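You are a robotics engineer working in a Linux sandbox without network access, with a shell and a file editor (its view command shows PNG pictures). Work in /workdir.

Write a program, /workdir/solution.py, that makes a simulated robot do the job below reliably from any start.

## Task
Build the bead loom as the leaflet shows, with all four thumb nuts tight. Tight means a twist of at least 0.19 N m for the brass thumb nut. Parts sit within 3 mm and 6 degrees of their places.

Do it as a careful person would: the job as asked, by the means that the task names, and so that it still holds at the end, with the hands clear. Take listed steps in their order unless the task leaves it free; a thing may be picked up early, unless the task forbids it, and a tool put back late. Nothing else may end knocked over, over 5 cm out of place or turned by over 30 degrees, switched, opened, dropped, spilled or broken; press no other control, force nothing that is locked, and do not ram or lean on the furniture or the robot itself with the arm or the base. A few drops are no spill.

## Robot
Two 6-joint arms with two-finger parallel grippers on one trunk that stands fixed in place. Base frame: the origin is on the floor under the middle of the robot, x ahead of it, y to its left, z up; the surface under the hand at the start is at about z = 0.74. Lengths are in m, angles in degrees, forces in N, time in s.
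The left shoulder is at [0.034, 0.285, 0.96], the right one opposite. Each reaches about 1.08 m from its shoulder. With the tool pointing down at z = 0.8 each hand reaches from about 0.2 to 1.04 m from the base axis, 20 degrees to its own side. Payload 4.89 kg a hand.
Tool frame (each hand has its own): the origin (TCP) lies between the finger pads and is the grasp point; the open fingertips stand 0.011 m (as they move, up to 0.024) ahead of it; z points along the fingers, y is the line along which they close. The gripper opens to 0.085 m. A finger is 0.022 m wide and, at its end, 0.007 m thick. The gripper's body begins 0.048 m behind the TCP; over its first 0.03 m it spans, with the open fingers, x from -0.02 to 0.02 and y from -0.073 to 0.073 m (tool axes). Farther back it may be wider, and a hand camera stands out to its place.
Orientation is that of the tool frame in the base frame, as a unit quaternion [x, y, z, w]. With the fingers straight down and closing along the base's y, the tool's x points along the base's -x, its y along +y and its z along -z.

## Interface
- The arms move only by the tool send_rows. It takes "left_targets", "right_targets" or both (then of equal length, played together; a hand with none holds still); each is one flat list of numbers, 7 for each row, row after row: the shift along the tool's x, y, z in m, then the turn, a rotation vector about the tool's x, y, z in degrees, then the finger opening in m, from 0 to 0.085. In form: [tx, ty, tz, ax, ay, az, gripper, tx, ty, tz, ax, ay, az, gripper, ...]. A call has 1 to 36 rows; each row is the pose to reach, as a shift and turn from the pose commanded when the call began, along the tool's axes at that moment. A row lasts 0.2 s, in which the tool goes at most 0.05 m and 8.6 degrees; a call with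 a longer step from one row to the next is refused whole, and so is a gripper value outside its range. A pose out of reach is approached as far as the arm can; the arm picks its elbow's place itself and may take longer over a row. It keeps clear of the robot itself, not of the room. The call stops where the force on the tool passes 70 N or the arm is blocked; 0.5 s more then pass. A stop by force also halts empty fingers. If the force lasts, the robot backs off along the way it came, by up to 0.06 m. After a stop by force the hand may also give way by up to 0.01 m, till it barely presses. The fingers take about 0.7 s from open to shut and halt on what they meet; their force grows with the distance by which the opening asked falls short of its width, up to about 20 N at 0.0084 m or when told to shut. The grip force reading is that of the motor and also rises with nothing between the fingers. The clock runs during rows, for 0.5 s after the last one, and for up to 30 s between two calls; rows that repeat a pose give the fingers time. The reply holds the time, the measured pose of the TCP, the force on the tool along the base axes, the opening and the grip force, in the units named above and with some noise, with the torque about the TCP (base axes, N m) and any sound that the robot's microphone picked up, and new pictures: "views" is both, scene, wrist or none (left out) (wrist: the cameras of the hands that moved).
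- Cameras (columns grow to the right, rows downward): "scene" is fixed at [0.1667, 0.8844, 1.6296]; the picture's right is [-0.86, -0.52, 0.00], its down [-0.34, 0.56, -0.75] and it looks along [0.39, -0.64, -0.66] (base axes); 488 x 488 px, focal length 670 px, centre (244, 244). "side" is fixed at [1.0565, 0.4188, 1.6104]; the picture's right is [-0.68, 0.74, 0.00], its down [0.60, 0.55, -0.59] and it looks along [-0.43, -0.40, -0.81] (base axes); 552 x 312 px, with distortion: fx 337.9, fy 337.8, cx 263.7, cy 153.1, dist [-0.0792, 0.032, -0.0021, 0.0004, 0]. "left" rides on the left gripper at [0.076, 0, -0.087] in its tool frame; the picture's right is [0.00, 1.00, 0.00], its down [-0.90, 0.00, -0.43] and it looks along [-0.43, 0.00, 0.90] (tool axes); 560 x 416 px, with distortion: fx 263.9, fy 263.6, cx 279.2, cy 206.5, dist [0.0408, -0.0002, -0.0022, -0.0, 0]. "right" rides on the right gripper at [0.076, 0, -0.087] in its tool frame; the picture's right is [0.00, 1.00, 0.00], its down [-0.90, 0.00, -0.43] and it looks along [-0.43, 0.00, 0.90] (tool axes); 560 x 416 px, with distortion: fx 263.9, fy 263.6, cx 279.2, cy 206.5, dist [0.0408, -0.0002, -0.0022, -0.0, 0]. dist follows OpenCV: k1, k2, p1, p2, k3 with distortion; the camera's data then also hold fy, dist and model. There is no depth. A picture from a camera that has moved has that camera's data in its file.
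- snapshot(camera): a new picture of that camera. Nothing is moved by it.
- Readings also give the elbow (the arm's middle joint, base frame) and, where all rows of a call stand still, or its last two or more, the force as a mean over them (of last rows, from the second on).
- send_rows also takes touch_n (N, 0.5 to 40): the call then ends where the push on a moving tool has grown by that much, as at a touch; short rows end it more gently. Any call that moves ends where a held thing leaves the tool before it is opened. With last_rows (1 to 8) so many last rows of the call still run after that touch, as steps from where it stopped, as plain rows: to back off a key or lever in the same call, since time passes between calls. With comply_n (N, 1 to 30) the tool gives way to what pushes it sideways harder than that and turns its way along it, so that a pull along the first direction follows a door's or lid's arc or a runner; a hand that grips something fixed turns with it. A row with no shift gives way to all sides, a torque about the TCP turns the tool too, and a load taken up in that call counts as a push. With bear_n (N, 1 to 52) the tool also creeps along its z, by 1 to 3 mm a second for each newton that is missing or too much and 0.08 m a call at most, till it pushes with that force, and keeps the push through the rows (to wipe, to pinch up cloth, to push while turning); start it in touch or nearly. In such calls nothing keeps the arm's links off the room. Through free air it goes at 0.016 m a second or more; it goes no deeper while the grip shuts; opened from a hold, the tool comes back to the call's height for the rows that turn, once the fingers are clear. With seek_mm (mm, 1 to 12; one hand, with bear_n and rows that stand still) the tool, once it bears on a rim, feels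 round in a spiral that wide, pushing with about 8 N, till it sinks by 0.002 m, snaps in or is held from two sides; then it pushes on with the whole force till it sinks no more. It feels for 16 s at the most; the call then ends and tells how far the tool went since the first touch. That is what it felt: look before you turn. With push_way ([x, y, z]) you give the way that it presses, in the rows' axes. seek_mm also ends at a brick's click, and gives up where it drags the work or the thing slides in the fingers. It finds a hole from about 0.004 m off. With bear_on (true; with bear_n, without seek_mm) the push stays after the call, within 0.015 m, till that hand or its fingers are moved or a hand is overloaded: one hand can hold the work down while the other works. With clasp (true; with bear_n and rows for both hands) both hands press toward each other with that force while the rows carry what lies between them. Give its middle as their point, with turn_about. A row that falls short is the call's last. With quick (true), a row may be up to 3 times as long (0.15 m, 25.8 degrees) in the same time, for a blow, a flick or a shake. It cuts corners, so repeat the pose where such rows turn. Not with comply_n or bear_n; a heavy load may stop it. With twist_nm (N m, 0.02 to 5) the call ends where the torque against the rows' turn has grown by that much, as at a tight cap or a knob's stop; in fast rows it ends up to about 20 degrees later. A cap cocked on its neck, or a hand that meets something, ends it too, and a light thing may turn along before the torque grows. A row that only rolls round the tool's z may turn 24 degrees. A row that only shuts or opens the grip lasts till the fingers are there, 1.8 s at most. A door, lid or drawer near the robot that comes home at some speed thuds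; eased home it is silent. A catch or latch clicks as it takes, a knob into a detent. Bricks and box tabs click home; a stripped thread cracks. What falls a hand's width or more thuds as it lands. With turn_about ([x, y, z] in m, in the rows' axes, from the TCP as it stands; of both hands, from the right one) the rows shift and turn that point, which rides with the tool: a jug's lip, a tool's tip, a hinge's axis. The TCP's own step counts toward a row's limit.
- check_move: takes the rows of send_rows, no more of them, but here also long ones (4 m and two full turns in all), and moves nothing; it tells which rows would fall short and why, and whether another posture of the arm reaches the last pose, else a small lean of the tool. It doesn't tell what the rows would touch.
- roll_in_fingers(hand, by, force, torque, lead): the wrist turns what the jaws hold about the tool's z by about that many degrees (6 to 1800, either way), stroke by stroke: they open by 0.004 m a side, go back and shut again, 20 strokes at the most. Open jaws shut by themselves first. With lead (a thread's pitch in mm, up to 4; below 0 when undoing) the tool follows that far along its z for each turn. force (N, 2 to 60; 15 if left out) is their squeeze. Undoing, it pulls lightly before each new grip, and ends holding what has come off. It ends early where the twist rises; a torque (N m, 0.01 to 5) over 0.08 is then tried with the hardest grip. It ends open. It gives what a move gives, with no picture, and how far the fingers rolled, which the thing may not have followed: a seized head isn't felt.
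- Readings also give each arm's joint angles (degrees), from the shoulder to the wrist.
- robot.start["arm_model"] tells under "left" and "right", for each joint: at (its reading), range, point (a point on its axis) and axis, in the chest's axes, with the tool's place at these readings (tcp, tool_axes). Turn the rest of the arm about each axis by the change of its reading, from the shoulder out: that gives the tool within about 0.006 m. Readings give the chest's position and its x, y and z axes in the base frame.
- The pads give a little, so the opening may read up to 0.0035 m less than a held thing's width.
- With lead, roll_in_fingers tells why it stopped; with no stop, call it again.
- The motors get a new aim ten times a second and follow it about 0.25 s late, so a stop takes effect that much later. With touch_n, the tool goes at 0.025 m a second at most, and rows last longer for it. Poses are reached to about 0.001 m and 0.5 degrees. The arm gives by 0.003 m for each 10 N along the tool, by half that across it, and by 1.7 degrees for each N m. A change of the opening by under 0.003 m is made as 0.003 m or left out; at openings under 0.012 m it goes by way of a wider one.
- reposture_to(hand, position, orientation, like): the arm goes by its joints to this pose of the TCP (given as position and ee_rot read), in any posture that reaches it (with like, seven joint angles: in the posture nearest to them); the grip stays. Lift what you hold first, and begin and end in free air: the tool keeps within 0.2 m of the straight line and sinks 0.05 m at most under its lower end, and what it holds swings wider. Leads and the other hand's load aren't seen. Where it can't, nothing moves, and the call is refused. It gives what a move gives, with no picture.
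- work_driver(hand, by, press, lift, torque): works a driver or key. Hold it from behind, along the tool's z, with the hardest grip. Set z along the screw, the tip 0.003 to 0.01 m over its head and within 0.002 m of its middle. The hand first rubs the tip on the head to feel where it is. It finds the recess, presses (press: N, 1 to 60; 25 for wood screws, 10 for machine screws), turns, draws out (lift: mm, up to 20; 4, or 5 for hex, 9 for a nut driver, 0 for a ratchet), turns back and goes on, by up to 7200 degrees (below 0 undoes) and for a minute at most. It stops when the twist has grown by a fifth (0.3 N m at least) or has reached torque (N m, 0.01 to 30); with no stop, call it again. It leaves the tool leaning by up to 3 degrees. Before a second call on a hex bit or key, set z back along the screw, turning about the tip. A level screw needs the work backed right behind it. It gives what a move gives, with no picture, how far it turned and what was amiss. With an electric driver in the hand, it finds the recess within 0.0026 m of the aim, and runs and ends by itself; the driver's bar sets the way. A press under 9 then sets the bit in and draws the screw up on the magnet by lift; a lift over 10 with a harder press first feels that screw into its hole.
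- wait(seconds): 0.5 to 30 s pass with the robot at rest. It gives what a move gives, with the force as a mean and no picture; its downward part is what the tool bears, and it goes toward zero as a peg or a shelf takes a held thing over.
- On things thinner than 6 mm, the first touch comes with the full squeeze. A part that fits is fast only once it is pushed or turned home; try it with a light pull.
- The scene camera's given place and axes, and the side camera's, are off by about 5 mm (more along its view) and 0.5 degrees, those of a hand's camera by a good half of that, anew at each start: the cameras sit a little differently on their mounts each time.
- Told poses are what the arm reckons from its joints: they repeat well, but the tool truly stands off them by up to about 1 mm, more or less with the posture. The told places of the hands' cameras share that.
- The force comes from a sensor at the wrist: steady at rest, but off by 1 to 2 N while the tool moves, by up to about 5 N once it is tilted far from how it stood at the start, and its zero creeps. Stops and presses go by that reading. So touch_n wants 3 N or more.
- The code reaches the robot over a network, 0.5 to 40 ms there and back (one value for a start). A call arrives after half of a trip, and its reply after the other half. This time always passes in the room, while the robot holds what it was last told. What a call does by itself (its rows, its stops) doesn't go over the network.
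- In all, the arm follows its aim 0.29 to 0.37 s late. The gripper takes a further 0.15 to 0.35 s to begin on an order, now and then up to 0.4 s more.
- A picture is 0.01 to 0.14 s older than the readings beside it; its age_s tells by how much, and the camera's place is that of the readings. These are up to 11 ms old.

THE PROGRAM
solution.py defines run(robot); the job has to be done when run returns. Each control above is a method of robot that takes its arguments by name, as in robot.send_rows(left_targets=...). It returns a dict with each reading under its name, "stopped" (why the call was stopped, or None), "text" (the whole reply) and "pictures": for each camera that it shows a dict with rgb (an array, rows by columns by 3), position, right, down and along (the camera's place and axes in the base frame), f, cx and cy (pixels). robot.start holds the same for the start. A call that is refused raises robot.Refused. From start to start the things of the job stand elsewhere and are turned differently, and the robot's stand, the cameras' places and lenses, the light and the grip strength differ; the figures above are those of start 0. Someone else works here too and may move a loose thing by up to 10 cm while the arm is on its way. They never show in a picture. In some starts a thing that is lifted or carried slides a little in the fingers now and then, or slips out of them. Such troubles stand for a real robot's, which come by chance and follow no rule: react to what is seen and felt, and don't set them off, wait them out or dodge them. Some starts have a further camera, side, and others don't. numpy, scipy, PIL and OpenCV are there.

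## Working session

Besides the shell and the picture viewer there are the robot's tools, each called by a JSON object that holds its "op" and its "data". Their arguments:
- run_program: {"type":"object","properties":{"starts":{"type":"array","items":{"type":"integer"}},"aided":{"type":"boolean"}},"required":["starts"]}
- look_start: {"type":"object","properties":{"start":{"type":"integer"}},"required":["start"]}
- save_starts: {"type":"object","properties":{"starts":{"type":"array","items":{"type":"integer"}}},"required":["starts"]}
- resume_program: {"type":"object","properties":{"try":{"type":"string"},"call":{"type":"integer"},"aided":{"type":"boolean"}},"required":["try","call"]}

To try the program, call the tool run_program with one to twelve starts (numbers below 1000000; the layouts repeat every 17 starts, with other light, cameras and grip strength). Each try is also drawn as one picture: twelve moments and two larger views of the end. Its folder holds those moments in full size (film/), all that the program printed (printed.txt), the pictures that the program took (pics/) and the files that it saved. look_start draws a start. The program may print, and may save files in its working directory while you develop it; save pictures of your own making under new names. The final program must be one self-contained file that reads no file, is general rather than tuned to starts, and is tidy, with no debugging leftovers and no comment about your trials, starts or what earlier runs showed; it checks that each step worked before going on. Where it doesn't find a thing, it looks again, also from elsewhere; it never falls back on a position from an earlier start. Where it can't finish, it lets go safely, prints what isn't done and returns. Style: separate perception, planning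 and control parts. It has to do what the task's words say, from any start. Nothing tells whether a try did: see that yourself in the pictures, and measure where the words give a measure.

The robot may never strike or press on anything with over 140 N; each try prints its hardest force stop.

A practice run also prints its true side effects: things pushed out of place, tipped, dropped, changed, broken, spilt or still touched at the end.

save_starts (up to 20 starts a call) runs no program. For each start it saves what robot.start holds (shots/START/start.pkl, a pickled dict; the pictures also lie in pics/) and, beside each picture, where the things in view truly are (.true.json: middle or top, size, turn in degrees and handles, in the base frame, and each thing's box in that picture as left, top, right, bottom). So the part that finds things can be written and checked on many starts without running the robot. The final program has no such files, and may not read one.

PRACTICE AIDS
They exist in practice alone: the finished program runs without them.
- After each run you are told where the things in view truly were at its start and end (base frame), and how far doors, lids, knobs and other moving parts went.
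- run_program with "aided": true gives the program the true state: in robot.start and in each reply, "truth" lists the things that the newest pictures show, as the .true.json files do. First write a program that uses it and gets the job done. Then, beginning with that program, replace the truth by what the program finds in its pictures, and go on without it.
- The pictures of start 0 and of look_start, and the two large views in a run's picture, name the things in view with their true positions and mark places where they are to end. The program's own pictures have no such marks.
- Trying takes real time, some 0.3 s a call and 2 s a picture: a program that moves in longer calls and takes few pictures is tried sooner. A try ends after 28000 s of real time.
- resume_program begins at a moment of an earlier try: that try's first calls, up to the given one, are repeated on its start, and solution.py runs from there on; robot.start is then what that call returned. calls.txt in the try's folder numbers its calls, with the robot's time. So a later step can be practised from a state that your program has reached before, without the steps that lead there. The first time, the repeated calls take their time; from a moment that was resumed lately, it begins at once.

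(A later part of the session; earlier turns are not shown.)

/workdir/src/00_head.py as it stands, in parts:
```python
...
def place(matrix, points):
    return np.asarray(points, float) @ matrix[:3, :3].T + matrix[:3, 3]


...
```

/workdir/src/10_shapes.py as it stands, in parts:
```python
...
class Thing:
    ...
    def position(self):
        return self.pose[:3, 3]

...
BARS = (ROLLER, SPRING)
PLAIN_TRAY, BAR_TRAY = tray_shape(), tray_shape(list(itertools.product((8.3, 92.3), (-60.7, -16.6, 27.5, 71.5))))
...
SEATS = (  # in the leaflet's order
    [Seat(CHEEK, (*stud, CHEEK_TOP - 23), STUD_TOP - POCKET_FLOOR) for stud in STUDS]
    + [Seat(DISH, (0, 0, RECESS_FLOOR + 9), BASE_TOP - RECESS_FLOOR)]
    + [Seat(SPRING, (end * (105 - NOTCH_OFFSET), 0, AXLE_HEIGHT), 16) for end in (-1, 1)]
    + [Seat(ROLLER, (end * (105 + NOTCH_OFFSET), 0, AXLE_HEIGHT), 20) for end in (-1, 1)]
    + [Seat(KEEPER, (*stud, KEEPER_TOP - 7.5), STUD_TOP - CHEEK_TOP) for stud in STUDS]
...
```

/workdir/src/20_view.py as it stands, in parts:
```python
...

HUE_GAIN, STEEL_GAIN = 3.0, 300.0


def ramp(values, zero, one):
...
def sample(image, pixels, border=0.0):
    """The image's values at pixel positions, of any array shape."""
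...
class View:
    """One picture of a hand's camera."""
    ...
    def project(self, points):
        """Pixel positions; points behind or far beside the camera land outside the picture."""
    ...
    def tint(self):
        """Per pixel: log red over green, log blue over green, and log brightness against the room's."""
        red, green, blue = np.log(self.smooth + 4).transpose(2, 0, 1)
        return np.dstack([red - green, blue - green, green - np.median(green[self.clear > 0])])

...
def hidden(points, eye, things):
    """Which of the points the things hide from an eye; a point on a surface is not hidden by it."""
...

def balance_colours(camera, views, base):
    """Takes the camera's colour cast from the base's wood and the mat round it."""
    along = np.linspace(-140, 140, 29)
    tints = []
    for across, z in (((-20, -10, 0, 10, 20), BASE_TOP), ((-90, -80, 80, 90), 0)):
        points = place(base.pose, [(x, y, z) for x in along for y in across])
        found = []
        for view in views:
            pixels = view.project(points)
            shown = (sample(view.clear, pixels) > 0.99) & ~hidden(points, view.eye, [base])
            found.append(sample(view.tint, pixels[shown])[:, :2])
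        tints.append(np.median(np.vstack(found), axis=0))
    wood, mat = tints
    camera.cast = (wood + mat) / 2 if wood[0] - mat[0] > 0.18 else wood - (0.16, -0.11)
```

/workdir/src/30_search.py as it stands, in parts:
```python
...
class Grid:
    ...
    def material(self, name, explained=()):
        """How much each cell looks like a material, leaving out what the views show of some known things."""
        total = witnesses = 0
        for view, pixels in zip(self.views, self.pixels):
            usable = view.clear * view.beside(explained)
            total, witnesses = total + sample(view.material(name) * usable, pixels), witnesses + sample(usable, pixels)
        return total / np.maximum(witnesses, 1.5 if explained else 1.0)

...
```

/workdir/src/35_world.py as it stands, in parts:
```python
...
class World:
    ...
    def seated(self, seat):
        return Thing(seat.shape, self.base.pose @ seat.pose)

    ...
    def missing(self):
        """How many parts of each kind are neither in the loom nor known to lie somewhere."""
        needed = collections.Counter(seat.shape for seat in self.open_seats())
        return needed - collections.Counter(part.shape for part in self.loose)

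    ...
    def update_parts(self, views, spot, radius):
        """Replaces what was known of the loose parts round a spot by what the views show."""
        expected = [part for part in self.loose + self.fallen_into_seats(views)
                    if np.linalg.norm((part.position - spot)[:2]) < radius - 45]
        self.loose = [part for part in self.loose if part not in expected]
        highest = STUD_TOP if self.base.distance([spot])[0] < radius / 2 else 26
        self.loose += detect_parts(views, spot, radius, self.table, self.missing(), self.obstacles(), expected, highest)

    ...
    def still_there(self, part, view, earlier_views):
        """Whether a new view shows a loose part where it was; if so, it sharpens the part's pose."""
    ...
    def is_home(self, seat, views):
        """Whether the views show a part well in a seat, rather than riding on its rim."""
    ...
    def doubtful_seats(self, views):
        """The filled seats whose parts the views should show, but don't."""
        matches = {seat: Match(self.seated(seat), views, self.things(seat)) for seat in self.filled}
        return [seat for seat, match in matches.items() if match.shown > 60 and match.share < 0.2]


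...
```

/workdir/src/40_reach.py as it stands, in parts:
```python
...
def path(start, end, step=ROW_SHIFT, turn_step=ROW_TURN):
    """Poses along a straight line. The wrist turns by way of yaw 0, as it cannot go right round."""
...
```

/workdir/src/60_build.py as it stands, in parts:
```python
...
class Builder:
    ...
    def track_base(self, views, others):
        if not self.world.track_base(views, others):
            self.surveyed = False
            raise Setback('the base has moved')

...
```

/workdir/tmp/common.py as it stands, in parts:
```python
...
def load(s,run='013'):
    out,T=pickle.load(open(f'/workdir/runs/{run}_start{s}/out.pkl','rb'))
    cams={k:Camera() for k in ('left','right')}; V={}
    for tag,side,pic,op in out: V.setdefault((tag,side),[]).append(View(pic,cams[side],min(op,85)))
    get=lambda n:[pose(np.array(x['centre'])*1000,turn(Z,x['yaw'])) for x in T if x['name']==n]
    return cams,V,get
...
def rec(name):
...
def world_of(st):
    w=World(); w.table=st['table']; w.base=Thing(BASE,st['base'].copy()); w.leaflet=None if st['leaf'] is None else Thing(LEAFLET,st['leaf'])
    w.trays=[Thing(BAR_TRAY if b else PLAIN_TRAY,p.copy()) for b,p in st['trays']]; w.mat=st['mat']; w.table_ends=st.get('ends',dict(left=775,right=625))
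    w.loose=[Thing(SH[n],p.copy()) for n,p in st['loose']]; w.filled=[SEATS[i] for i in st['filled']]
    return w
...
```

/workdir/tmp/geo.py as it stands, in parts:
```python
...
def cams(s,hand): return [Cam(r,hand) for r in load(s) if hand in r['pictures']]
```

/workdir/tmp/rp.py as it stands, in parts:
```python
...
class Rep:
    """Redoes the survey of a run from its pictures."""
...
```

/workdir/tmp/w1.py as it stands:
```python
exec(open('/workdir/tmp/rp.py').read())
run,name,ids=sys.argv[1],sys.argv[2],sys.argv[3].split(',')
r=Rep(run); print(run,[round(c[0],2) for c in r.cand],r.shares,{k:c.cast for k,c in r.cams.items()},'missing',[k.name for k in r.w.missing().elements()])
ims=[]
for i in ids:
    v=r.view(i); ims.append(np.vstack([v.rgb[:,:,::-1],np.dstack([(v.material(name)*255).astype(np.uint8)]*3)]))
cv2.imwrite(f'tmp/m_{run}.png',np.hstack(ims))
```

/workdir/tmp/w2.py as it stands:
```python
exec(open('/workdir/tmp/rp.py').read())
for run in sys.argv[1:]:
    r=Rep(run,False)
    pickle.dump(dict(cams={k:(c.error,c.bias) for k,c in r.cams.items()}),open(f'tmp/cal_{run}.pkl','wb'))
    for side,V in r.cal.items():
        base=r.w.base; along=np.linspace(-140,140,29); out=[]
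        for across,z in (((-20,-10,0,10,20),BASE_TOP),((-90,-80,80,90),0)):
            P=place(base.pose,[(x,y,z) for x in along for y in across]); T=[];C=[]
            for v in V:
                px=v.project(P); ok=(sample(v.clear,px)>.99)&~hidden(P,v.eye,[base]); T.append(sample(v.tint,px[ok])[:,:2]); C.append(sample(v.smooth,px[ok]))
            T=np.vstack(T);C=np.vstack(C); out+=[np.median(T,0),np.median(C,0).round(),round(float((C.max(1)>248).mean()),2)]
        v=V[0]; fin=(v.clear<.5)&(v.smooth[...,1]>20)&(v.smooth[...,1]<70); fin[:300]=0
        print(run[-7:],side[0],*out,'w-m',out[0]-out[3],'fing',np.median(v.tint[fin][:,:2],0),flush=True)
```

```bash
cd /workdir && cat tmp/common.py; export OMP_NUM_THREADS=1; cat > tmp/x1.py <<'E'
import cv2,numpy as np,os,glob
rows=[]
def stat(f):
    im=cv2.imread(f)[:,:,::-1].astype(float); top=im[:330]
    g=cv2.cvtColor(cv2.imread(f),cv2.COLOR_BGR2GRAY).astype(np.float32)
    noise=np.median(np.abs(g-cv2.blur(g,(3,3))))
    gx=np.hypot(cv2.Sobel(g,cv2.CV_32F,1,0),cv2.Sobel(g,cv2.CV_32F,0,1)); lap=np.abs(cv2.Laplacian(cv2.GaussianBlur(g,(0,0),.5),cv2.CV_32F)); m=gx>np.percentile(gx,98)
    return np.median(top.reshape(-1,3),0), (top.max(2)>=250).mean(), noise, lap[m].mean()/gx[m].mean()
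for d in sorted(glob.glob('shots/*'),key=lambda s:int(s.split('/')[1]))+sorted(glob.glob('runs/026_*')):
    out=[]
    for side in('left','right'):
        f=glob.glob(f'{d}/pics/000_{side}.png')
        if not f: continue
        m,c,n,s=stat(f[0]); out.append(f'{side[0]} {m.astype(int)} clip {c:.2f} n {n:.1f} s {s:.3f}')
    print(d[-7:],*out,sep=' | ')
E
python3 tmp/x1.py
```

```text
import pickle, sys, glob, json, time
sys.path.insert(0,'/workdir/tmp'); from mont import mont
for f in sorted(glob.glob('/workdir/src/*.py')): exec(compile(open(f).read(),f,'exec'))
np.set_printoptions(precision=2,suppress=True,linewidth=170)
def draw(view,things,others=(),box=None,z=3,pad=12,hand=True):
    E=[Edges(t,view,([view.hand] if hand else [])+[o for o in others if o is not t]).measure(2) for t in things]
    uv=np.vstack([e.pixels for e in E]+[view.project(np.array([t.position for t in things]))])
    if box is None: box=np.r_[np.clip(uv.min(0)-pad,0,view.size-20),np.maximum(uv.max(0)+pad,20)].astype(int)
    box=np.array(box)
    im=cv2.resize(view.rgb[box[1]:box[3],box[0]:box[2],::-1],None,fx=z,fy=z,interpolation=cv2.INTER_CUBIC)
    for e in E:
        for p,a in zip((e.pixels-box[:2]+.5)*z-.5,e.agreement()): cv2.circle(im,(int(p[0]*16),int(p[1]*16)),int(8+3*z),(0,255,0) if a>.5 else (255,0,255),-1,cv2.LINE_AA,4)
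    return im
def truth(s,name): return [pose(np.array(t['centre'])*1000,turn(Z,t['yaw'])) for t in json.load(open(f'/workdir/shots/{s}/pics/000_side.true.json'))['things'] if t['name']==name]
STARTS=(0,2,3,5,7,9,10,12,13,15)
def load(s,run='013'):
    out,T=pickle.load(open(f'/workdir/runs/{run}_start{s}/out.pkl','rb'))
    cams={k:Camera() for k in ('left','right')}; V={}
    for tag,side,pic,op in out: V.setdefault((tag,side),[]).append(View(pic,cams[side],min(op,85)))
    get=lambda n:[pose(np.array(x['centre'])*1000,turn(Z,x['yaw'])) for x in T if x['name']==n]
    return cams,V,get
def loadcal(s):
    cams,V,get=load(s); r=pickle.load(open('/workdir/tmp/cal.pkl','rb'))[s]
    for k in cams: cams[k].error,cams[k].cast=r[k][:2]
    return cams,V,get,Thing(BASE,r['right'][2])
def ortho(v,F,hx,hy,z,step=0.5):
    P=np.stack(np.meshgrid(np.arange(-hx,hx+step/2,step),np.arange(hy,-hy-step/2,-step),[z]),-1)[:,:,0]
    return sample(v.rgb[:,:,::-1].astype(np.float32),v.project(place(F,P))).astype(np.uint8)
SH={s.name:s for s in (CHEEK,KEEPER,NUT,DISH,ROLLER,SPRING)}
def rec(name):
    f=open(f'/workdir/runs/{name}/rec.pkl','rb'); R=[]
    try:
        while True: r=pickle.load(f); R+=r if isinstance(r,list) else [r]
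    except (EOFError,pickle.UnpicklingError): pass
    for tag,n,vs,T,k in R:
        V=[]
        for side,p,op,err,bias,cast in vs:
            c=Camera(); c.error,c.bias,c.cast=err,bias,cast
            v=View({**p,'rgb':cv2.imdecode(p['rgb'],-1)},c,op); v.side=side; V.append(v)
        yield tag,n,V,T,k
def world_of(st):
    w=World(); w.table=st['table']; w.base=Thing(BASE,st['base'].copy()); w.leaflet=None if st['leaf'] is None else Thing(LEAFLET,st['leaf'])
    w.trays=[Thing(BAR_TRAY if b else PLAIN_TRAY,p.copy()) for b,p in st['trays']]; w.mat=st['mat']; w.table_ends=st.get('ends',dict(left=775,right=625))
    w.loose=[Thing(SH[n],p.copy()) for n,p in st['loose']]; w.filled=[SEATS[i] for i in st['filled']]
    return w
def pics(run,side,first,count,cam=None,openings=None):
    import os
    fs=sorted(f for f in os.listdir(f'/workdir/runs/{run}/pics') if f.endswith(side+'.json') and not f.startswith('000'))[first:first+count]
    cam=cam or Camera(); V=[]
    for i,f in enumerate(fs):
        p=json.load(open(f'/workdir/runs/{run}/pics/{f}')); p['rgb']=cv2.imread(f'/workdir/runs/{run}/pics/{f[:-4]}png')[:,:,::-1].copy()
        V.append(View(p,cam,openings[i] if openings else 85.0))
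    return V
shots/0 | l [183 173 139] clip 0.16 n 1.3 s 0.113 | r [157 140 101] clip 0.00 n 0.8 s 0.074
shots/1 | l [176 134  95] clip 0.00 n 0.7 s 0.046 | r [170 141  96] clip 0.01 n 1.2 s 0.119
shots/2 | l [143 135 104] clip 0.00 n 0.8 s 0.075 | r [124 111  80] clip 0.00 n 1.1 s 0.090
shots/3 | l [179 162 117] clip 0.03 n 0.9 s 0.071 | r [142 125  91] clip 0.00 n 1.6 s 0.058
shots/4 | l [176 168 129] clip 0.13 n 1.2 s 0.127 | r [175 161 121] clip 0.01 n 1.2 s 0.081
shots/5 | l [177 161 123] clip 0.19 n 1.1 s 0.076 | r [130 117  87] clip 0.00 n 0.7 s 0.077
shots/6 | l [170 135 102] clip 0.00 n 1.2 s 0.123 | r [160 135  90] clip 0.01 n 0.9 s 0.081
shots/7 | l [183 161 111] clip 0.00 n 1.6 s 0.083 | r [138 113  73] clip 0.00 n 1.3 s 0.087
shots/8 | l [197 166 119] clip 0.30 n 1.2 s 0.077 | r [182 151 104] clip 0.00 n 0.8 s 0.107
shots/9 | l [171 135  94] clip 0.00 n 1.1 s 0.090 | r [175 151 102] clip 0.14 n 0.9 s 0.099
hots/10 | l [207 159 104] clip 0.30 n 0.9 s 0.118 | r [180 147 103] clip 0.00 n 1.2 s 0.052
hots/11 | l [182 160 118] clip 0.05 n 0.9 s 0.063 | r [158 134  98] clip 0.00 n 1.3 s 0.075
hots/12 | l [156 158 130] clip 0.07 n 1.2 s 0.062 | r [152 138 109] clip 0.00 n 1.8 s 0.120
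hots/13 | l [131 120  96] clip 0.00 n 0.9 s 0.079 | r [122 107  82] clip 0.00 n 1.1 s 0.059
hots/14 | l [161 146 106] clip 0.00 n 1.0 s 0.076 | r [133 104  68] clip 0.00 n 0.7 s 0.057
hots/15 | l [159 148 110] clip 0.00 n 1.2 s 0.056 | r [167 141  97] clip 0.00 n 0.9 s 0.059
hots/16 | l [163 140  91] clip 0.00 n 0.9 s 0.048 | r [158 138  91] clip 0.00 n 0.8 s 0.080
hots/17 | l [202 184 137] clip 0.16 n 1.0 s 0.090 | r [186 166 130] clip 0.00 n 0.7 s 0.077
hots/18 | l [231 167 110] clip 0.24 n 1.1 s 0.059 | r [199 146  95] clip 0.12 n 1.0 s 0.080
hots/19 | l [149 151 103] clip 0.00 n 1.2 s 0.061 | r [160 129  86] clip 0.00 n 0.8 s 0.071
hots/20 | l [193 166 120] clip 0.13 n 1.1 s 0.045 | r [209 170 115] clip 0.14 n 0.7 s 0.045
hots/21 | l [138 121  89] clip 0.00 n 0.7 s 0.089 | r [149 133  97] clip 0.01 n 0.8 s 0.098
hots/22 | l [162 149 109] clip 0.02 n 0.9 s 0.085 | r [179 153 115] clip 0.07 n 0.9 s 0.125
hots/23 | l [220 189 130] clip 0.31 n 1.3 s 0.066 | r [193 154 102] clip 0.06 n 0.8 s 0.086
hots/24 | l [150 127  86] clip 0.00 n 0.9 s 0.084 | r [143 131  93] clip 0.00 n 0.8 s 0.115
hots/25 | l [166 135  95] clip 0.00 n 0.8 s 0.068 | r [158 137 100] clip 0.01 n 0.9 s 0.096
hots/26 | l [185 149 108] clip 0.00 n 1.6 s 0.112 | r [168 143 103] clip 0.00 n 1.1 s 0.051
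hots/27 | l [166 143  97] clip 0.03 n 1.2 s 0.046 | r [138 113  78] clip 0.00 n 0.8 s 0.106
hots/28 | l [184 157 114] clip 0.02 n 1.2 s 0.091 | r [189 152 108] clip 0.09 n 0.7 s 0.065
hots/29 | l [221 187 137] clip 0.36 n 0.9 s 0.076 | r [157 137 105] clip 0.01 n 0.8 s 0.068
hots/30 | l [144 129  96] clip 0.00 n 1.3 s 0.066 | r [145 128  89] clip 0.00 n 0.9 s 0.046
hots/31 | l [224 171 111] clip 0.16 n 1.6 s 0.056 | r [185 141  90] clip 0.00 n 0.9 s 0.048
hots/32 | l [182 155 112] clip 0.19 n 0.9 s 0.062 | r [175 143  98] clip 0.00 n 1.1 s 0.092
hots/33 | l [170 154 102] clip 0.00 n 0.8 s 0.050 | r [192 161 116] clip 0.16 n 0.9 s 0.089
ots/100 | l [172 175 137] clip 0.01 n 1.1 s 0.085 | r [170 143  96] clip 0.00 n 1.1 s 0.055
ots/101 | l [198 146 102] clip 0.05 n 1.0 s 0.094 | r [191 150 101] clip 0.12 n 1.3 s 0.071
ots/102 | l [176 145  99] clip 0.07 n 1.0 s 0.123 | r [168 141  95] clip 0.00 n 0.8 s 0.115
ots/103 | l [189 157 113] clip 0.13 n 1.6 s 0.099 | r [142 128  91] clip 0.00 n 0.7 s 0.075
ots/104 | l [170 154 116] clip 0.01 n 1.7 s 0.089 | r [160 141 104] clip 0.00 n 0.8 s 0.097
ots/105 | l [144 129  94] clip 0.00 n 0.7 s 0.059 | r [133 119  82] clip 0.00 n 0.6 s 0.049
ots/106 | l [156 150 112] clip 0.00 n 1.0 s 0.064 | r [157 137 102] clip 0.01 n 0.8 s 0.077
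ots/107 | l [211 160 115] clip 0.17 n 1.0 s 0.061 | r [165 148 113] clip 0.03 n 1.6 s 0.107
ots/108 | l [165 141  96] clip 0.00 n 0.9 s 0.079 | r [161 135  94] clip 0.00 n 1.2 s 0.051
ots/109 | l [142 134 106] clip 0.00 n 1.2 s 0.113 | r [192 166 117] clip 0.14 n 1.2 s 0.124
ots/110 | l [144 130  94] clip 0.00 n 0.9 s 0.050 | r [135 116  85] clip 0.00 n 0.9 s 0.067
ots/111 | l [185 162 113] clip 0.03 n 1.1 s 0.104 | r [170 144  97] clip 0.01 n 1.3 s 0.079
ots/112 | l [175 128  92] clip 0.00 n 0.8 s 0.091 | r [165 127  86] clip 0.00 n 1.0 s 0.090
ots/113 | l [153 111  76] clip 0.00 n 1.0 s 0.110 | r [164 135  93] clip 0.07 n 0.8 s 0.056
ots/114 | l [167 142 105] clip 0.00 n 1.1 s 0.114 | r [174 142 106] clip 0.01 n 1.6 s 0.068
ots/115 | l [240 204 137] clip 0.45 n 1.2 s 0.091 | r [199 167 113] clip 0.07 n 1.6 s 0.105
ots/116 | l [154 139  95] clip 0.00 n 0.8 s 0.078 | r [168 147 101] clip 0.00 n 1.0 s 0.057
ots/117 | l [176 157 111] clip 0.20 n 1.1 s 0.097 | r [165 139  90] clip 0.03 n 1.0 s 0.072
ots/118 | l [174 139 100] clip 0.00 n 0.9 s 0.076 | r [145 141 107] clip 0.00 n 0.7 s 0.047
ots/119 | l [157 136  98] clip 0.05 n 1.4 s 0.083 | r [156 132  90] clip 0.00 n 0.8 s 0.117
start34 | l [171 155 111] clip 0.04 n 1.2 s 0.107 | r [157 144 107] clip 0.01 n 0.7 s 0.071
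start35 | l [163 126  93] clip 0.00 n 1.4 s 0.087 | r [130 123  93] clip 0.00 n 1.0 s 0.060
start36 | l [192 151 111] clip 0.08 n 0.7 s 0.042 | r [127 114  83] clip 0.00 n 0.7 s 0.090
start37 | l [188 165 120] clip 0.08 n 1.7 s 0.079 | r [216 177 119] clip 0.31 n 1.2 s 0.061
start38 | l [164 145 107] clip 0.00 n 1.6 s 0.074 | r [191 164 121] clip 0.06 n 0.8 s 0.061
start39 | l [190 144  99] clip 0.00 n 0.9 s 0.104 | r [169 139  97] clip 0.03 n 0.8 s 0.107
start40 | l [208 151  98] clip 0.00 n 1.1 s 0.064 | r [230 184 126] clip 0.32 n 1.0 s 0.061
start41 | l [168 154 118] clip 0.00 n 1.0 s 0.055 | r [236 192 131] clip 0.42 n 0.8 s 0.103
start42 | l [192 168 127] clip 0.21 n 1.1 s 0.083 | r [225 194 139] clip 0.31 n 1.4 s 0.114
start43 | l [179 136  95] clip 0.05 n 1.1 s 0.104 | r [131 115  80] clip 0.00 n 1.0 s 0.095
```

```bash
cd /workdir && export OMP_NUM_THREADS=1; python3 - <<'E'
import cv2,numpy as np,glob
for r in sorted(glob.glob('runs/019_*')):
    s=r.split('start')[1]
    for side in ('left','right'):
        a=cv2.imread(f'{r}/pics/000_{side}.png'); b=cv2.imread(f'shots/{s}/pics/000_{side}.png')
        print(s,side,a.mean((0,1)).round(),b.mean((0,1)).round())
E
python3 tmp/w2.py 026_start37 026_start40 026_start41 026_start42 026_start36 026_start34 019_start23 019_start18 019_start20
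```

```text
17 left [131. 162. 178.] [131. 162. 178.]
17 right [116. 146. 157.] [116. 146. 157.]
18 left [108. 149. 182.] [108. 149. 182.]
18 right [ 97. 135. 164.] [ 97. 135. 164.]
19 left [ 90. 125. 146.] [ 90. 125. 146.]
19 right [ 84. 119. 142.] [ 84. 119. 142.]
20 left [108. 147. 173.] [108. 147. 173.]
20 right [106. 149. 176.] [106. 149. 176.]
23 left [117. 163. 185.] [117. 163. 185.]
23 right [ 98. 142. 170.] [ 98. 142. 170.]
24 left [ 79. 113. 142.] [ 79. 113. 142.]
24 right [ 85. 117. 133.] [ 85. 117. 133.]
26 left [104. 136. 155.] [104. 136. 155.]
26 right [102. 135. 149.] [102. 135. 149.]
27 left [ 89. 125. 154.] [ 89. 125. 154.]
27 right [ 75. 106. 130.] [ 75. 106. 130.]
30 left [ 87. 118. 144.] [ 87. 118. 144.]
30 right [ 82. 115. 136.] [ 82. 115. 136.]
32 left [101. 139. 171.] [101. 139. 171.]
32 right [ 92. 129. 152.] [ 92. 129. 152.]
start37 l [ 0.25 -0.43] [237. 185. 120.] 0.18 [-0.13 -0.21] [114. 130. 105.] 0.0 w-m [ 0.38 -0.22] fing [ 0.07 -0.16]
start37 r [ 0.08 -0.45] [254. 234. 145.] 0.92 [-0.07 -0.24] [153. 164. 129.] 0.0 w-m [ 0.15 -0.21] fing [ 0.13 -0.18]
start40 l [ 0.31 -0.49] [231. 168. 101.] 0.06 [-0.03 -0.27] [117. 120.  92.] 0.0 w-m [ 0.34 -0.23] fing [ 0.21 -0.25]
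start40 r [ 0.08 -0.45] [254. 235. 148.] 0.98 [-0.09 -0.24] [157. 172. 133.] 0.0 w-m [ 0.17 -0.21] fing [ 0.13 -0.2 ]
start41 l [ 0.2  -0.39] [219. 178. 119.] 0.0 [-0.14 -0.17] [109. 126. 106.] 0.0 w-m [ 0.34 -0.22] fing [ 0.09 -0.14]
start41 r [ 0.16 -0.37] [239. 204. 138.] 0.25 [-0.13 -0.16] [128. 146. 124.] 0.0 w-m [ 0.28 -0.22] fing [ 0.09 -0.12]
start42 l [ 0.24 -0.39] [244. 191. 128.] 0.37 [-0.12 -0.17] [116. 132. 111.] 0.0 w-m [ 0.36 -0.22] fing [ 0.12 -0.15]
start42 r [ 0.   -0.34] [254. 253. 179.] 0.99 [-0.13 -0.17] [167. 190. 161.] 0.0 w-m [ 0.13 -0.17] fing [ 0.09 -0.15]
start36 l [ 0.3  -0.37] [194. 141.  96.] 0.0 [-0.1  -0.17] [ 99. 109.  93.] 0.0 w-m [ 0.4 -0.2] fing [ 0.13 -0.13]
start36 r [ 0.23 -0.39] [218. 171. 113.] 0.0 [-0.13 -0.17] [105. 121. 102.] 0.0 w-m [ 0.37 -0.22] fing [ 0.08 -0.12]
start34 l [ 0.27 -0.39] [217. 164. 110.] 0.02 [-0.13 -0.19] [105. 120. 100.] 0.0 w-m [ 0.4  -0.21] fing [ 0.08 -0.13]
start34 r [ 0.19 -0.39] [230. 191. 126.] 0.12 [-0.16 -0.17] [115. 135. 114.] 0.0 w-m [ 0.35 -0.23] fing [ 0.04 -0.09]
start23 l [ 0.2  -0.47] [244. 199. 122.] 0.33 [-0.12 -0.24] [125. 142. 111.] 0.0 w-m [ 0.33 -0.23] fing [ 0.08 -0.17]
start23 r [ 0.14 -0.48] [254. 220. 134.] 0.84 [-0.09 -0.26] [143. 156. 120.] 0.0 w-m [ 0.24 -0.22] fing [ 0.11 -0.18]
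start18 l [ 0.27 -0.46] [241. 184. 114.] 0.24 [-0.07 -0.24] [120. 130. 101.] 0.0 w-m [ 0.34 -0.22] fing [ 0.11 -0.14]
start18 r [ 0.22 -0.46] [236. 190. 117.] 0.18 [-0.06 -0.25] [126. 132. 102.] 0.0 w-m [ 0.27 -0.22] fing [ 0.13 -0.14]
start20 l [ 0.23 -0.43] [242. 191. 122.] 0.42 [-0.1  -0.21] [123. 134. 108.] 0.0 w-m [ 0.33 -0.22] fing [ 0.12 -0.17]
start20 r [ 0.17 -0.43] [237. 199. 126.] 0.23 [-0.09 -0.21] [127. 141. 113.] 0.0 w-m [ 0.27 -0.22] fing [ 0.12 -0.17]
```

```bash
cd /workdir && export OMP_NUM_THREADS=1; python3 - <<'E'
import re
s=open('src/20_view.py').read()
i=s.index('def balance_colours')
s=s[:i]+'''def balance_colours(camera, views, base):
    """Takes the camera's colour cast from the mat round the base, which unlike the wood is never overexposed."""
    points = place(base.pose, [(x, y, 0) for x in np.linspace(-140, 140, 29) for y in (-90, -80, 80, 90)])
    tints = []
    for view in views:
        pixels = view.project(points)
        shown = (sample(view.clear, pixels) > 0.99) & ~hidden(points, view.eye, [base])
        tints += [tint for tint in sample(view.tint, pixels[shown])[:, :2] if tint[0] < 0.08]
    if len(tints) > 20:
        camera.cast = np.median(tints, axis=0) - MAT_TINT
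'''
s=s.replace("HUE_GAIN, STEEL_GAIN = 3.0, 300.0\n","HUE_GAIN, STEEL_GAIN = 3.0, 300.0\nMAT_TINT = (-0.17, 0.11)\n")
open('src/20_view.py','w').write(s)
E
ls runs/026_start42/pics | grep json | head -40 | tr '\n' ' '; python3 tmp/w1.py 026_start42 steel $(ls runs/026_start42/pics | grep json | grep -v ^000 | sort -n | sed -n '11,13p' | cut -d_ -f1 | paste -sd,)
```

```text
000_left.json 000_right.json 000_scene.json 000_side.json 002_left.json 003_left.json 006_right.json 007_right.json 010_left.json 012_left.json 016_left.json 019_right.json 020_right.json 024_right.json 028_right.json 030_right.json 031_right.json 037_left.json 039_left.json 040_left.json 044_right.json 045_right.json 047_right.json 051_right.json 054_right.json 057_right.json 066_right.json 067_right.json 068_right.json 070_right.json 071_right.json 072_right.json 076_right.json 078_right.json 082_right.json 091_right.json 092_right.json 093_right.json 096_left.json 097_left.json 026_start42 [np.float64(0.87), np.float64(0.61), np.float64(0.59)] [np.float64(0.9374819728601721), np.float64(0.9439004781956245)] {'left': array([ 0.05, -0.28]), 'right': array([ 0.04, -0.28])} missing []
```

View /workdir/tmp/m_026_start42.png

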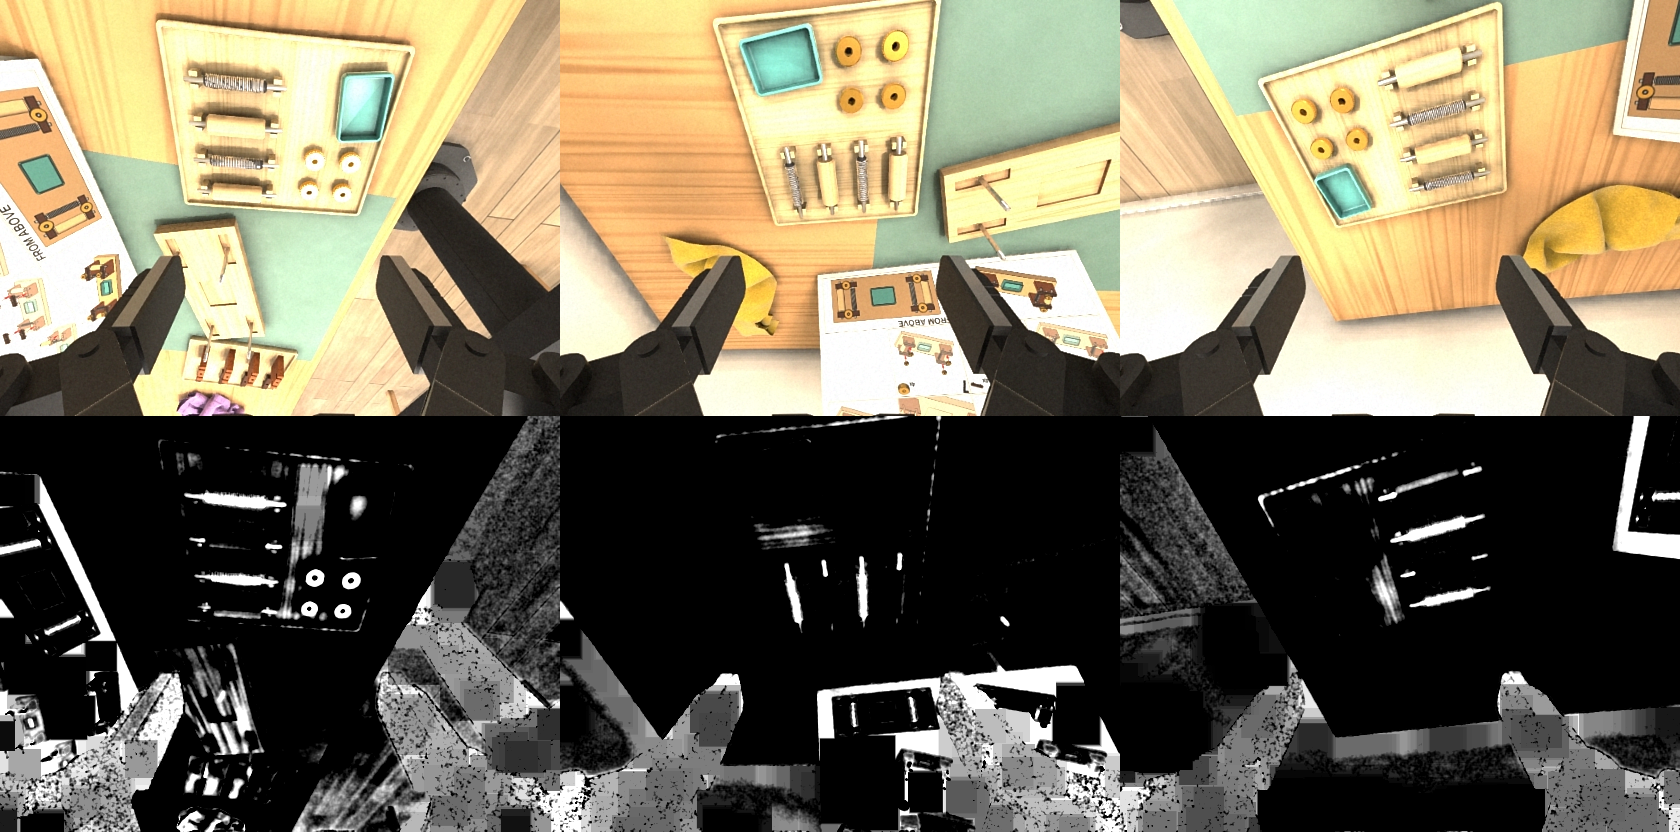

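```bash
cd /workdir && export OMP_NUM_THREADS=1; cat > tmp/x2.py <<'E'
# exposure test on recorded views: python3 tmp/x2.py TARGET_MAT_GREEN EVERY RUN...
exec(open('/workdir/tmp/rp.py').read())
target,every=float(sys.argv[1]),int(sys.argv[2]); only=os.environ.get('TAGS','inspect,hover,seated').split(',')
def casts(run):
    f=f'/workdir/tmp/cast_{run}.pkl'
    if not os.path.exists(f):
        r=Rep(run,False); out={}
        for side,V in r.cal.items():
            P=place(r.w.base.pose,[(x,y,0) for x in np.linspace(-140,140,29) for y in (-90,-80,80,90)]); C=[]
            for v in V:
                px=v.project(P); ok=(sample(v.clear,px)>.99)&~hidden(P,v.eye,[r.w.base]); C.append(sample(v.smooth,px[ok]))
            out[side]=(r.cams[side].cast+MAT_TINT,np.median(np.vstack(C),0)[1])
        pickle.dump(out,open(f,'wb'))
    return pickle.load(open(f,'rb'))
def expose(V,C):
    for v in V:
        g=target/C[v.side][1] if target else 1; v.rgb=np.clip(v.rgb*g+.5,0,254).astype(np.uint8); v.camera.cast=C[v.side][0]-MAT_TINT
def main():
  for run in sys.argv[3:]:
    C=casts(run); n=collections.Counter(); bad=[]; last=None
    for tag,no,V,T,k in rec(run):
        if tag=='inspect': expose(V,C); last=V
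        if tag not in only: continue
        n[tag]+=1
        if tag=='inspect':
            if (n[tag]-1)%every and n[tag]>2: continue
            w=world_of(k['before']); w.update_parts(V,k['spot'],k['radius']); ref=world_of(k['after']).loose; n['tested']+=1
            near=lambda a,b:a.shape is b.shape and np.linalg.norm(a.position-b.position)<2.5
            miss=[(a.shape.name,a.position.round()) for a in ref if not any(near(a,b) for b in w.loose)]
            extra=[(b.shape.name,b.position.round()) for b in w.loose if not any(near(a,b) for a in ref)]
            if miss or extra: bad.append(f'inspect #{no} r{k["radius"]} miss {miss} extra {extra}')
        elif tag=='hover':
            expose(V,C); w=world_of(k['state']); p=min((p for p in w.loose if p.shape.name==k['part'][0]),key=lambda p:np.linalg.norm(p.position-k['part'][1][:3,3])); p.pose=k['part'][1]
            if w.still_there(p,V[0],last)!=k['ok']: bad.append(f'hover #{no} {p.shape.name} was {k["ok"]}')
        elif tag=='seated':
            w=world_of(k['state']); seat=SEATS[k['seat']]; was=w.is_home(seat,V)
            V=[View({'position':v.told[:3,3]/1000,'right':v.told[:3,0],'down':v.told[:3,1],'along':v.told[:3,2],'f':v.focal[0],'fy':v.focal[1],'cx':v.centre[0],'cy':v.centre[1],'dist':v.distortion,'rgb':v.rgb},v.camera,v.opening) for v in (S:=V)]
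            for a,b in zip(V,S): a.side=b.side
            expose(V,C)
            if not w.track_base(V,[w.seated(seat)]): bad.append(f'track #{no}')
            if w.is_home(seat,V)!=was: bad.append(f'seated #{no} {k["seat"]} was {was}')
            if w.doubtful_seats(V): bad.append(f'doubt #{no}')
    print(run,{k:round(float(c[1])) for k,c in C.items()},dict(n),*bad,sep='\n   ' if bad else ' ',flush=True)
if __name__=='__main__' and len(sys.argv)>3: main()
E
(timeout 560 python3 tmp/x2.py 195 4 019_start17 019_start19 019_start24 > tmp/o1.txt 2>&1 &  timeout 560 python3 tmp/x2.py 195 4 019_start27 019_start30 019_start32 > tmp/o2.txt 2>&1; wait); cat tmp/o1.txt tmp/o2.txt
```

```text
  File "/workdir/tmp/x2.py", line 37
    V=[View({'position':v.told[:3,3]/1000,'right':v.told[:3,0],'down':v.told[:3,1],'along':v.told[:3,2],'f':v.focal[0],'fy':v.focal[1],'cx':v.centre[0],'cy':v.centre[1],'dist':v.distortion,'rgb':v.rgb},v.camera,v.opening) for v in (S:=V)]
                                                                                                                                                                                                                                        ^^^^
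SyntaxError: assignment expression cannot be used in a comprehension iterable expression
  File "/workdir/tmp/x2.py", line 37
    V=[View({'position':v.told[:3,3]/1000,'right':v.told[:3,0],'down':v.told[:3,1],'along':v.told[:3,2],'f':v.focal[0],'fy':v.focal[1],'cx':v.centre[0],'cy':v.centre[1],'dist':v.distortion,'rgb':v.rgb},v.camera,v.opening) for v in (S:=V)]
                                                                                                                                                                                                                                        ^^^^
SyntaxError: assignment expression cannot be used in a comprehension iterable expression
```

```bash
cd /workdir && export OMP_NUM_THREADS=1; python3 - <<'E'
s=open('tmp/x2.py').read()
a=s.index("            V=[View({"); b=s.index("            expose(V,C)\n            if not w.track")
s=s[:a]+s[b:]
s=s.replace("v.camera.cast=C[v.side][0]-MAT_TINT\n","v.camera.cast=C[v.side][0]-MAT_TINT\n        v.materials={}\n        for key in ('smooth','slopes','tint'): v.__dict__.pop(key,None)\n")
open('tmp/x2.py','w').write(s)
E
(timeout 560 python3 tmp/x2.py 195 4 019_start17 019_start19 019_start24 > tmp/o1.txt 2>&1 &  timeout 560 python3 tmp/x2.py 195 4 019_start27 019_start30 019_start32 > tmp/o2.txt 2>&1; wait); cat tmp/o1.txt tmp/o2.txt
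```

```text
019_start17 {'left': 136, 'right': 166} {'inspect': 30, 'tested': 9, 'hover': 22, 'seated': 17}
019_start19 {'left': 106, 'right': 120} {'inspect': 38, 'tested': 11, 'hover': 25, 'seated': 17}
019_start24
   {'left': 103, 'right': 123}
   {'inspect': 37, 'tested': 11, 'hover': 26, 'seated': 17}
   inspect #29 r210 miss [('cheek', array([637., 196., 768.]))] extra []
   inspect #67 r210 miss [('cheek', array([714., -91., 785.]))] extra []
019_start27
   {'left': 103, 'right': 111}
   {'inspect': 36, 'tested': 10, 'hover': 24, 'seated': 18}
   inspect #23 r210 miss [('nut', array([ 749., -396.,  750.]))] extra [('nut', array([ 501., -186.,  752.]))]
019_start30
   {'left': 95, 'right': 126}
   {'inspect': 32, 'tested': 9, 'hover': 22, 'seated': 17}
   inspect #23 r210 miss [('spring bar', array([ 788., -322.,  762.])), ('roller', array([ 813., -279.,  761.]))] extra [('spring bar', array([ 808., -324.,  761.]))]
   inspect #29 r210 miss [('cheek', array([670., 191., 777.]))] extra [('cheek', array([670., 200., 768.]))]
   inspect #171 r120 miss [] extra [('spring bar', array([ 809., -323.,  761.]))]
019_start32 {'left': 117, 'right': 127} {'inspect': 27, 'tested': 8, 'hover': 19, 'seated': 17}
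```

```bash
cd /workdir && export OMP_NUM_THREADS=1; cat > tmp/x3.py <<'E'
exec(open('/workdir/tmp/rp.py').read())
for run in sys.argv[1:]:
    r=Rep(run); w=r.w
    print(run,[round(float(c[0]),2) for c in r.cand],np.round(r.shares,2),*[c.cast for c in r.cams.values()],'leaf',w.leaflet is not None,'trays',[t.shape is BAR_TRAY for t in w.trays],'mat',len(w.mat),'ends',*w.table_ends.values(),'missing',[k.name for k in w.missing().elements()],'tilted',[(p.shape.name,p.position.round(),round(p.tilt)) for p in w.loose if p.tilt>25 and p.shape not in BARS],flush=True)
E
(timeout 560 python3 tmp/x2.py 0 4 019_start24 019_start27 019_start30 > tmp/o1.txt 2>&1 &  timeout 560 python3 tmp/x3.py 026_start{34,35,36,37,38,39,40,41,42,43} > tmp/o2.txt 2>&1; wait); cat tmp/o1.txt tmp/o2.txt
```

```text
019_start24 {'left': 103, 'right': 123} {'inspect': 37, 'tested': 11, 'hover': 26, 'seated': 17}
019_start27
   {'left': 103, 'right': 111}
   {'inspect': 36, 'tested': 10, 'hover': 24, 'seated': 18}
   doubt #376
019_start30
   {'left': 95, 'right': 126}
   {'inspect': 32, 'tested': 9, 'hover': 22, 'seated': 17}
   inspect #23 r210 miss [('spring bar', array([ 788., -322.,  762.]))] extra [('spring bar', array([ 808., -323.,  761.]))]
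026_start34 [0.81, 0.58, 0.56] [0.94 0.92] [ 0.04 -0.3 ] [ 0.01 -0.28] leaf True trays [False, True] mat 198 ends 750.0 675.0 missing ['cheek'] tilted []
026_start35 [0.85, 0.64, 0.63] [0.92 0.94] [ 0.03 -0.25] [-0.03 -0.22] leaf True trays [False, True] mat 244 ends 810.0 725.0 missing [] tilted []
026_start36 [0.82, 0.53, 0.52] [0.91 0.95] [ 0.07 -0.28] [ 0.04 -0.28] leaf True trays [True, False] mat 256 ends 780.0 725.0 missing [] tilted []
026_start37 [0.8, 0.57, 0.56] [0.94 0.92] [ 0.04 -0.32] [ 0.1  -0.35] leaf True trays [True, False] mat 250 ends 785.0 775.0 missing [] tilted [('dish', array([ 647., -469.,  754.]), 180)]
026_start38 [0.86, 0.61, 0.6] [0.94 0.94] [ 0.04 -0.33] [ 0.01 -0.29] leaf True trays [False, True] mat 241 ends 785.0 675.0 missing [] tilted []
026_start39 [0.79, 0.62, 0.61] [0.95 0.95] [ 0.09 -0.33] [ 0.08 -0.33] leaf True trays [False, True] mat 179 ends 835.0 625.0 missing [] tilted [('nut', array([ 645., -387.,  748.]), 41), ('nut', array([ 769., -387.,  747.]), 39)]
026_start40 [0.85, 0.62, 0.61] [0.94 0.94] [ 0.14 -0.38] [ 0.08 -0.35] leaf True trays [False, True] mat 193 ends 710.0 725.0 missing ['roller'] tilted []
026_start41 [0.8, 0.59, 0.58] [0.94 0.95] [ 0.03 -0.28] [ 0.04 -0.27] leaf True trays [True, False] mat 245 ends 760.0 725.0 missing [] tilted []
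026_start42 [0.87, 0.61, 0.59] [0.94 0.94] [ 0.05 -0.28] [ 0.04 -0.28] leaf True trays [True, False] mat 273 ends 790.0 775.0 missing [] tilted []
026_start43 [0.85, 0.66, 0.65] [0.95 0.95] [ 0.06 -0.31] [ 0.01 -0.28] leaf True trays [True, False] mat 242 ends 840.0 720.0 missing [] tilted [('nut', array([ 533., -484.,  747.]), 33)]
```

```bash
cd /workdir && export OMP_NUM_THREADS=1; cat > tmp/x4.py <<'E'
# python3 tmp/x4.py TARGET RUN CALLNO material
import sys; args=sys.argv[1:]; sys.argv=['',args[0],'1']; exec(open('/workdir/tmp/x2.py').read())
run,want,name=args[1],int(args[2]),args[3]; C=casts(run)
for tag,no,V,T,k in rec(run):
    if no==want and tag=='inspect':
        expose(V,C); cv2.imwrite('tmp/m.png',np.hstack([np.vstack([v.rgb[:,:,::-1],np.dstack([(v.material(name)*255).astype(np.uint8)]*3)]) for v in V])); break
E
python3 tmp/x4.py 195 019_start24 29 'red wood'
```

```text
(no output)
```

View /workdir/tmp/m.png

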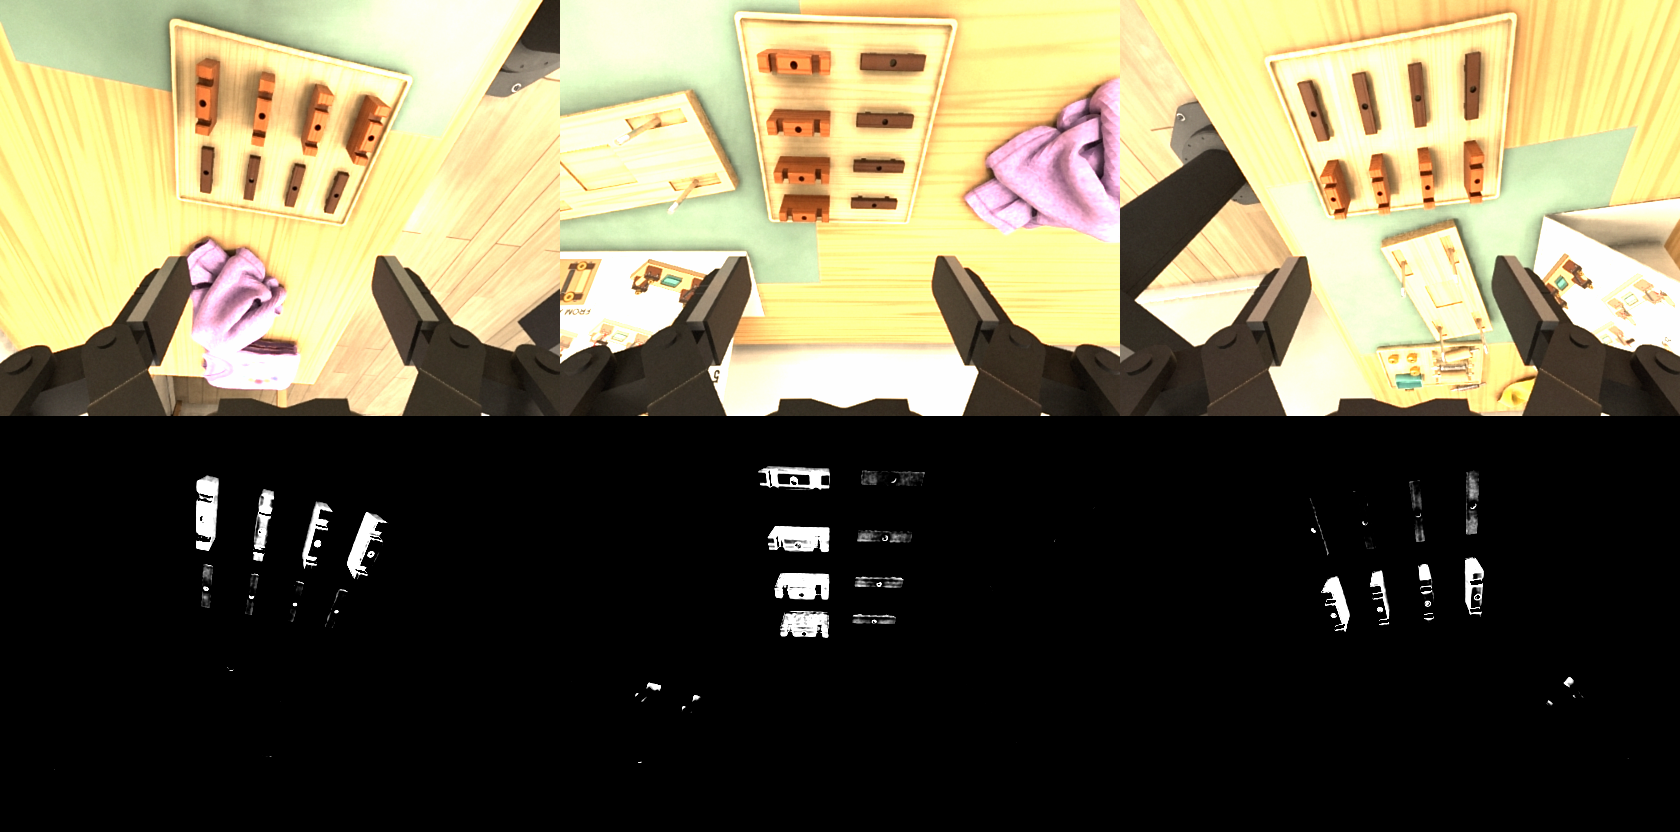

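```bash
cd /workdir && cat runs/026_start37/printed.txt | head -40; ls runs/026_start37; ls runs/026_start37/pics | grep json | sort -n | sed 's/.json//' | tr '\n' ' '; grep -n -i "left the\|stopped" runs/026_start37/calls.txt | head; head -3 runs/026_start37/calls.txt
```

```text
Trying again: there is no cheek to take where one was seen.
Trying again: there is no cheek to take where one was seen.
Trying again: there is no cheek to take where one was seen.
Trying again: there is no cheek to take where one was seen.
Trying again: there is no cheek to take where one was seen.
Trying again: the cheek slipped.
Trying again: there is no cheek to take where one was seen.
Trying again: there is no cheek to take where one was seen.
Trying again: there is no cheek to take where one was seen.
Trying again: there is no cheek to take where one was seen.
Trying again: there is no cheek to take where one was seen.
Trying again: the base is not to be seen.
Trying again: there is no cheek to take where one was seen.
Trying again: there is no cheek to take where one was seen.
Trying again: there is no cheek to take where one was seen.
Trying again: there is no cheek to take where one was seen.
Trying again: the base is not to be seen.
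Trying again: the base is not to be seen.
Trying again: there is no cheek to take where one was seen.
Trying again: there is no cheek to take where one was seen.
Trying again: there is no cheek to take where one was seen.
Trying again: the base is not to be seen.
Trying again: the base is not to be seen.
Trying again: there is no cheek to take where one was seen.
Not done: 1 x cheek, 1 x dish, 2 x spring bar, 2 x roller, 4 x keeper, 4 x nut.
calls.txt
film
film.png
pics
printed.txt
solution.py
000_left 000_right 000_scene 000_side 002_left 003_left 006_right 007_right 010_left 012_left 016_left 019_right 020_right 024_right 028_right 030_right 031_right 037_left 039_left 040_left 042_left 044_left 045_left 047_left 048_left 050_left 051_left 053_left 054_left 056_left 057_left 059_left 060_left 061_left 063_left 064_left 066_left 067_left 068_left 070_left 071_left 072_left 074_left 075_left 076_left 078_left 079_left 080_left 082_left 083_left 084_left 085_left 087_left 088_left 090_left 091_left 092_left 093_left 095_left 096_left 097_left 099_right 101_right 102_right 103_right 106_right 110_right 111_right 114_right 116_left 118_left 121_left 124_left 125_left 130_right 131_right 132_right 133_right 137_right 140_right 141_right 142_right 145_left 146_left 147_left 148_left 149_left 151_left 152_left 153_left 154_left 156_right 158_right 159_right 162_right 164_right 172_right 173_right 174_right 175_right 177_right 178_right 179_right 180_right 181_right 184_right 187_right 190_right 198_right 200_right 201_right 202_right 203_right 204_right 207_right 209_right 213_right 220_right 221_right 222_right 224_left 226_left 227_left 230_left 232_left 235_left 243_left 244_left 245_left 247_right 248_right 249_right 250_right 251_right 252_right 254_right 255_right 256_right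 257_right 258_right 259_right 260_right 261_right 262_right 264_right 265_right 266_right 267_right 268_right 269_right 270_right 271_right 272_right 273_right 275_right 276_right 277_right 278_right 279_right 280_right 281_right 282_right 283_right 284_right 285_right 286_right 288_right 289_right 291_left 292_left 294_right 295_right 296_right 297_right 300_right 303_right 304_right 308_right 311_right 312_right 315_right 317_left 318_left 322_right 323_right 324_right 325_right 329_right 332_right 333_right 336_right 339_right 340_right 343_right 345_left 346_left 350_right 351_right 352_right 354_right 357_right 360_right 361_right 364_right 366_left 367_left 370_left 373_left 374_left 378_right 380_right 381_right 382_right 385_right 388_right 389_right 390_right 393_left 394_left 395_left 397_right 398_right 399_right 400_right 401_right 402_right 403_right 404_right 405_right 406_right 407_right 409_right 410_right 411_right 412_right 413_right 414_right 415_right 416_right 417_right 418_right 419_right 420_right 421_right 422_right 423_right 425_right 426_right 427_right 428_right 430_left 431_left 433_right 434_right 435_right 436_right 439_right 442_right 443_right 446_right 449_right 450_right 454_right 456_left 457_left 461_right 462_right 463_right 464_right 467_right 470_right 471_right 474_right 476_left 477_left 480_left 483_left 485_left 489_right 490_right 491_right 492_right 495_right 498_right 499_right 502_right 505_right 506_right 509_right 511_left 512_left 516_right 517_right 518_right 520_right 523_right 526_right 527_right 530_right 532_left 533_left 536_left 539_left 540_left 544_right 545_right 546_right 547_right 550_right 553_right 554_right 558_right 560_left 561_left 564_left 567_left 568_left 572_right 573_right 574_right 575_right 578_right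 581_right 582_right 583_right 586_left 587_left 588_left 590_right 591_right 592_right 593_right 594_right 595_right 596_right 597_right 598_right 599_right 600_right 601_right 602_right 603_right 604_right 605_right 606_right 607_right 609_right 610_right 611_right 613_left 614_left 616_right 617_right 618_right 619_right 622_right 625_right 626_right 629_right 632_right 633_right 636_right 638_left 639_left 643_right 644_right 645_right 647_right 650_right 653_right 654_right 657_right 659_left 660_left 663_left 666_left 667_left 671_right 672_right 673_right 674_right 677_right 680_right 681_right 684_right 687_right 688_right 691_right 694_left 695_left 699_right 700_right 701_right 702_right 705_right 708_right 709_right 712_right 715_right 716_right 719_right 721_left 722_left 726_right 727_right 728_right 729_right 732_right 735_right 736_right 740_right 743_right 744_right 747_right 749_left 750_left 754_right 755_right 756_right 757_right 760_right 763_right 764_right 765_right 767_left 768_left 769_left 772_right 773_right 774_right 1 2.3 s send_rows
2 4.0 s send_rows
3 6.1 s send_rows
```

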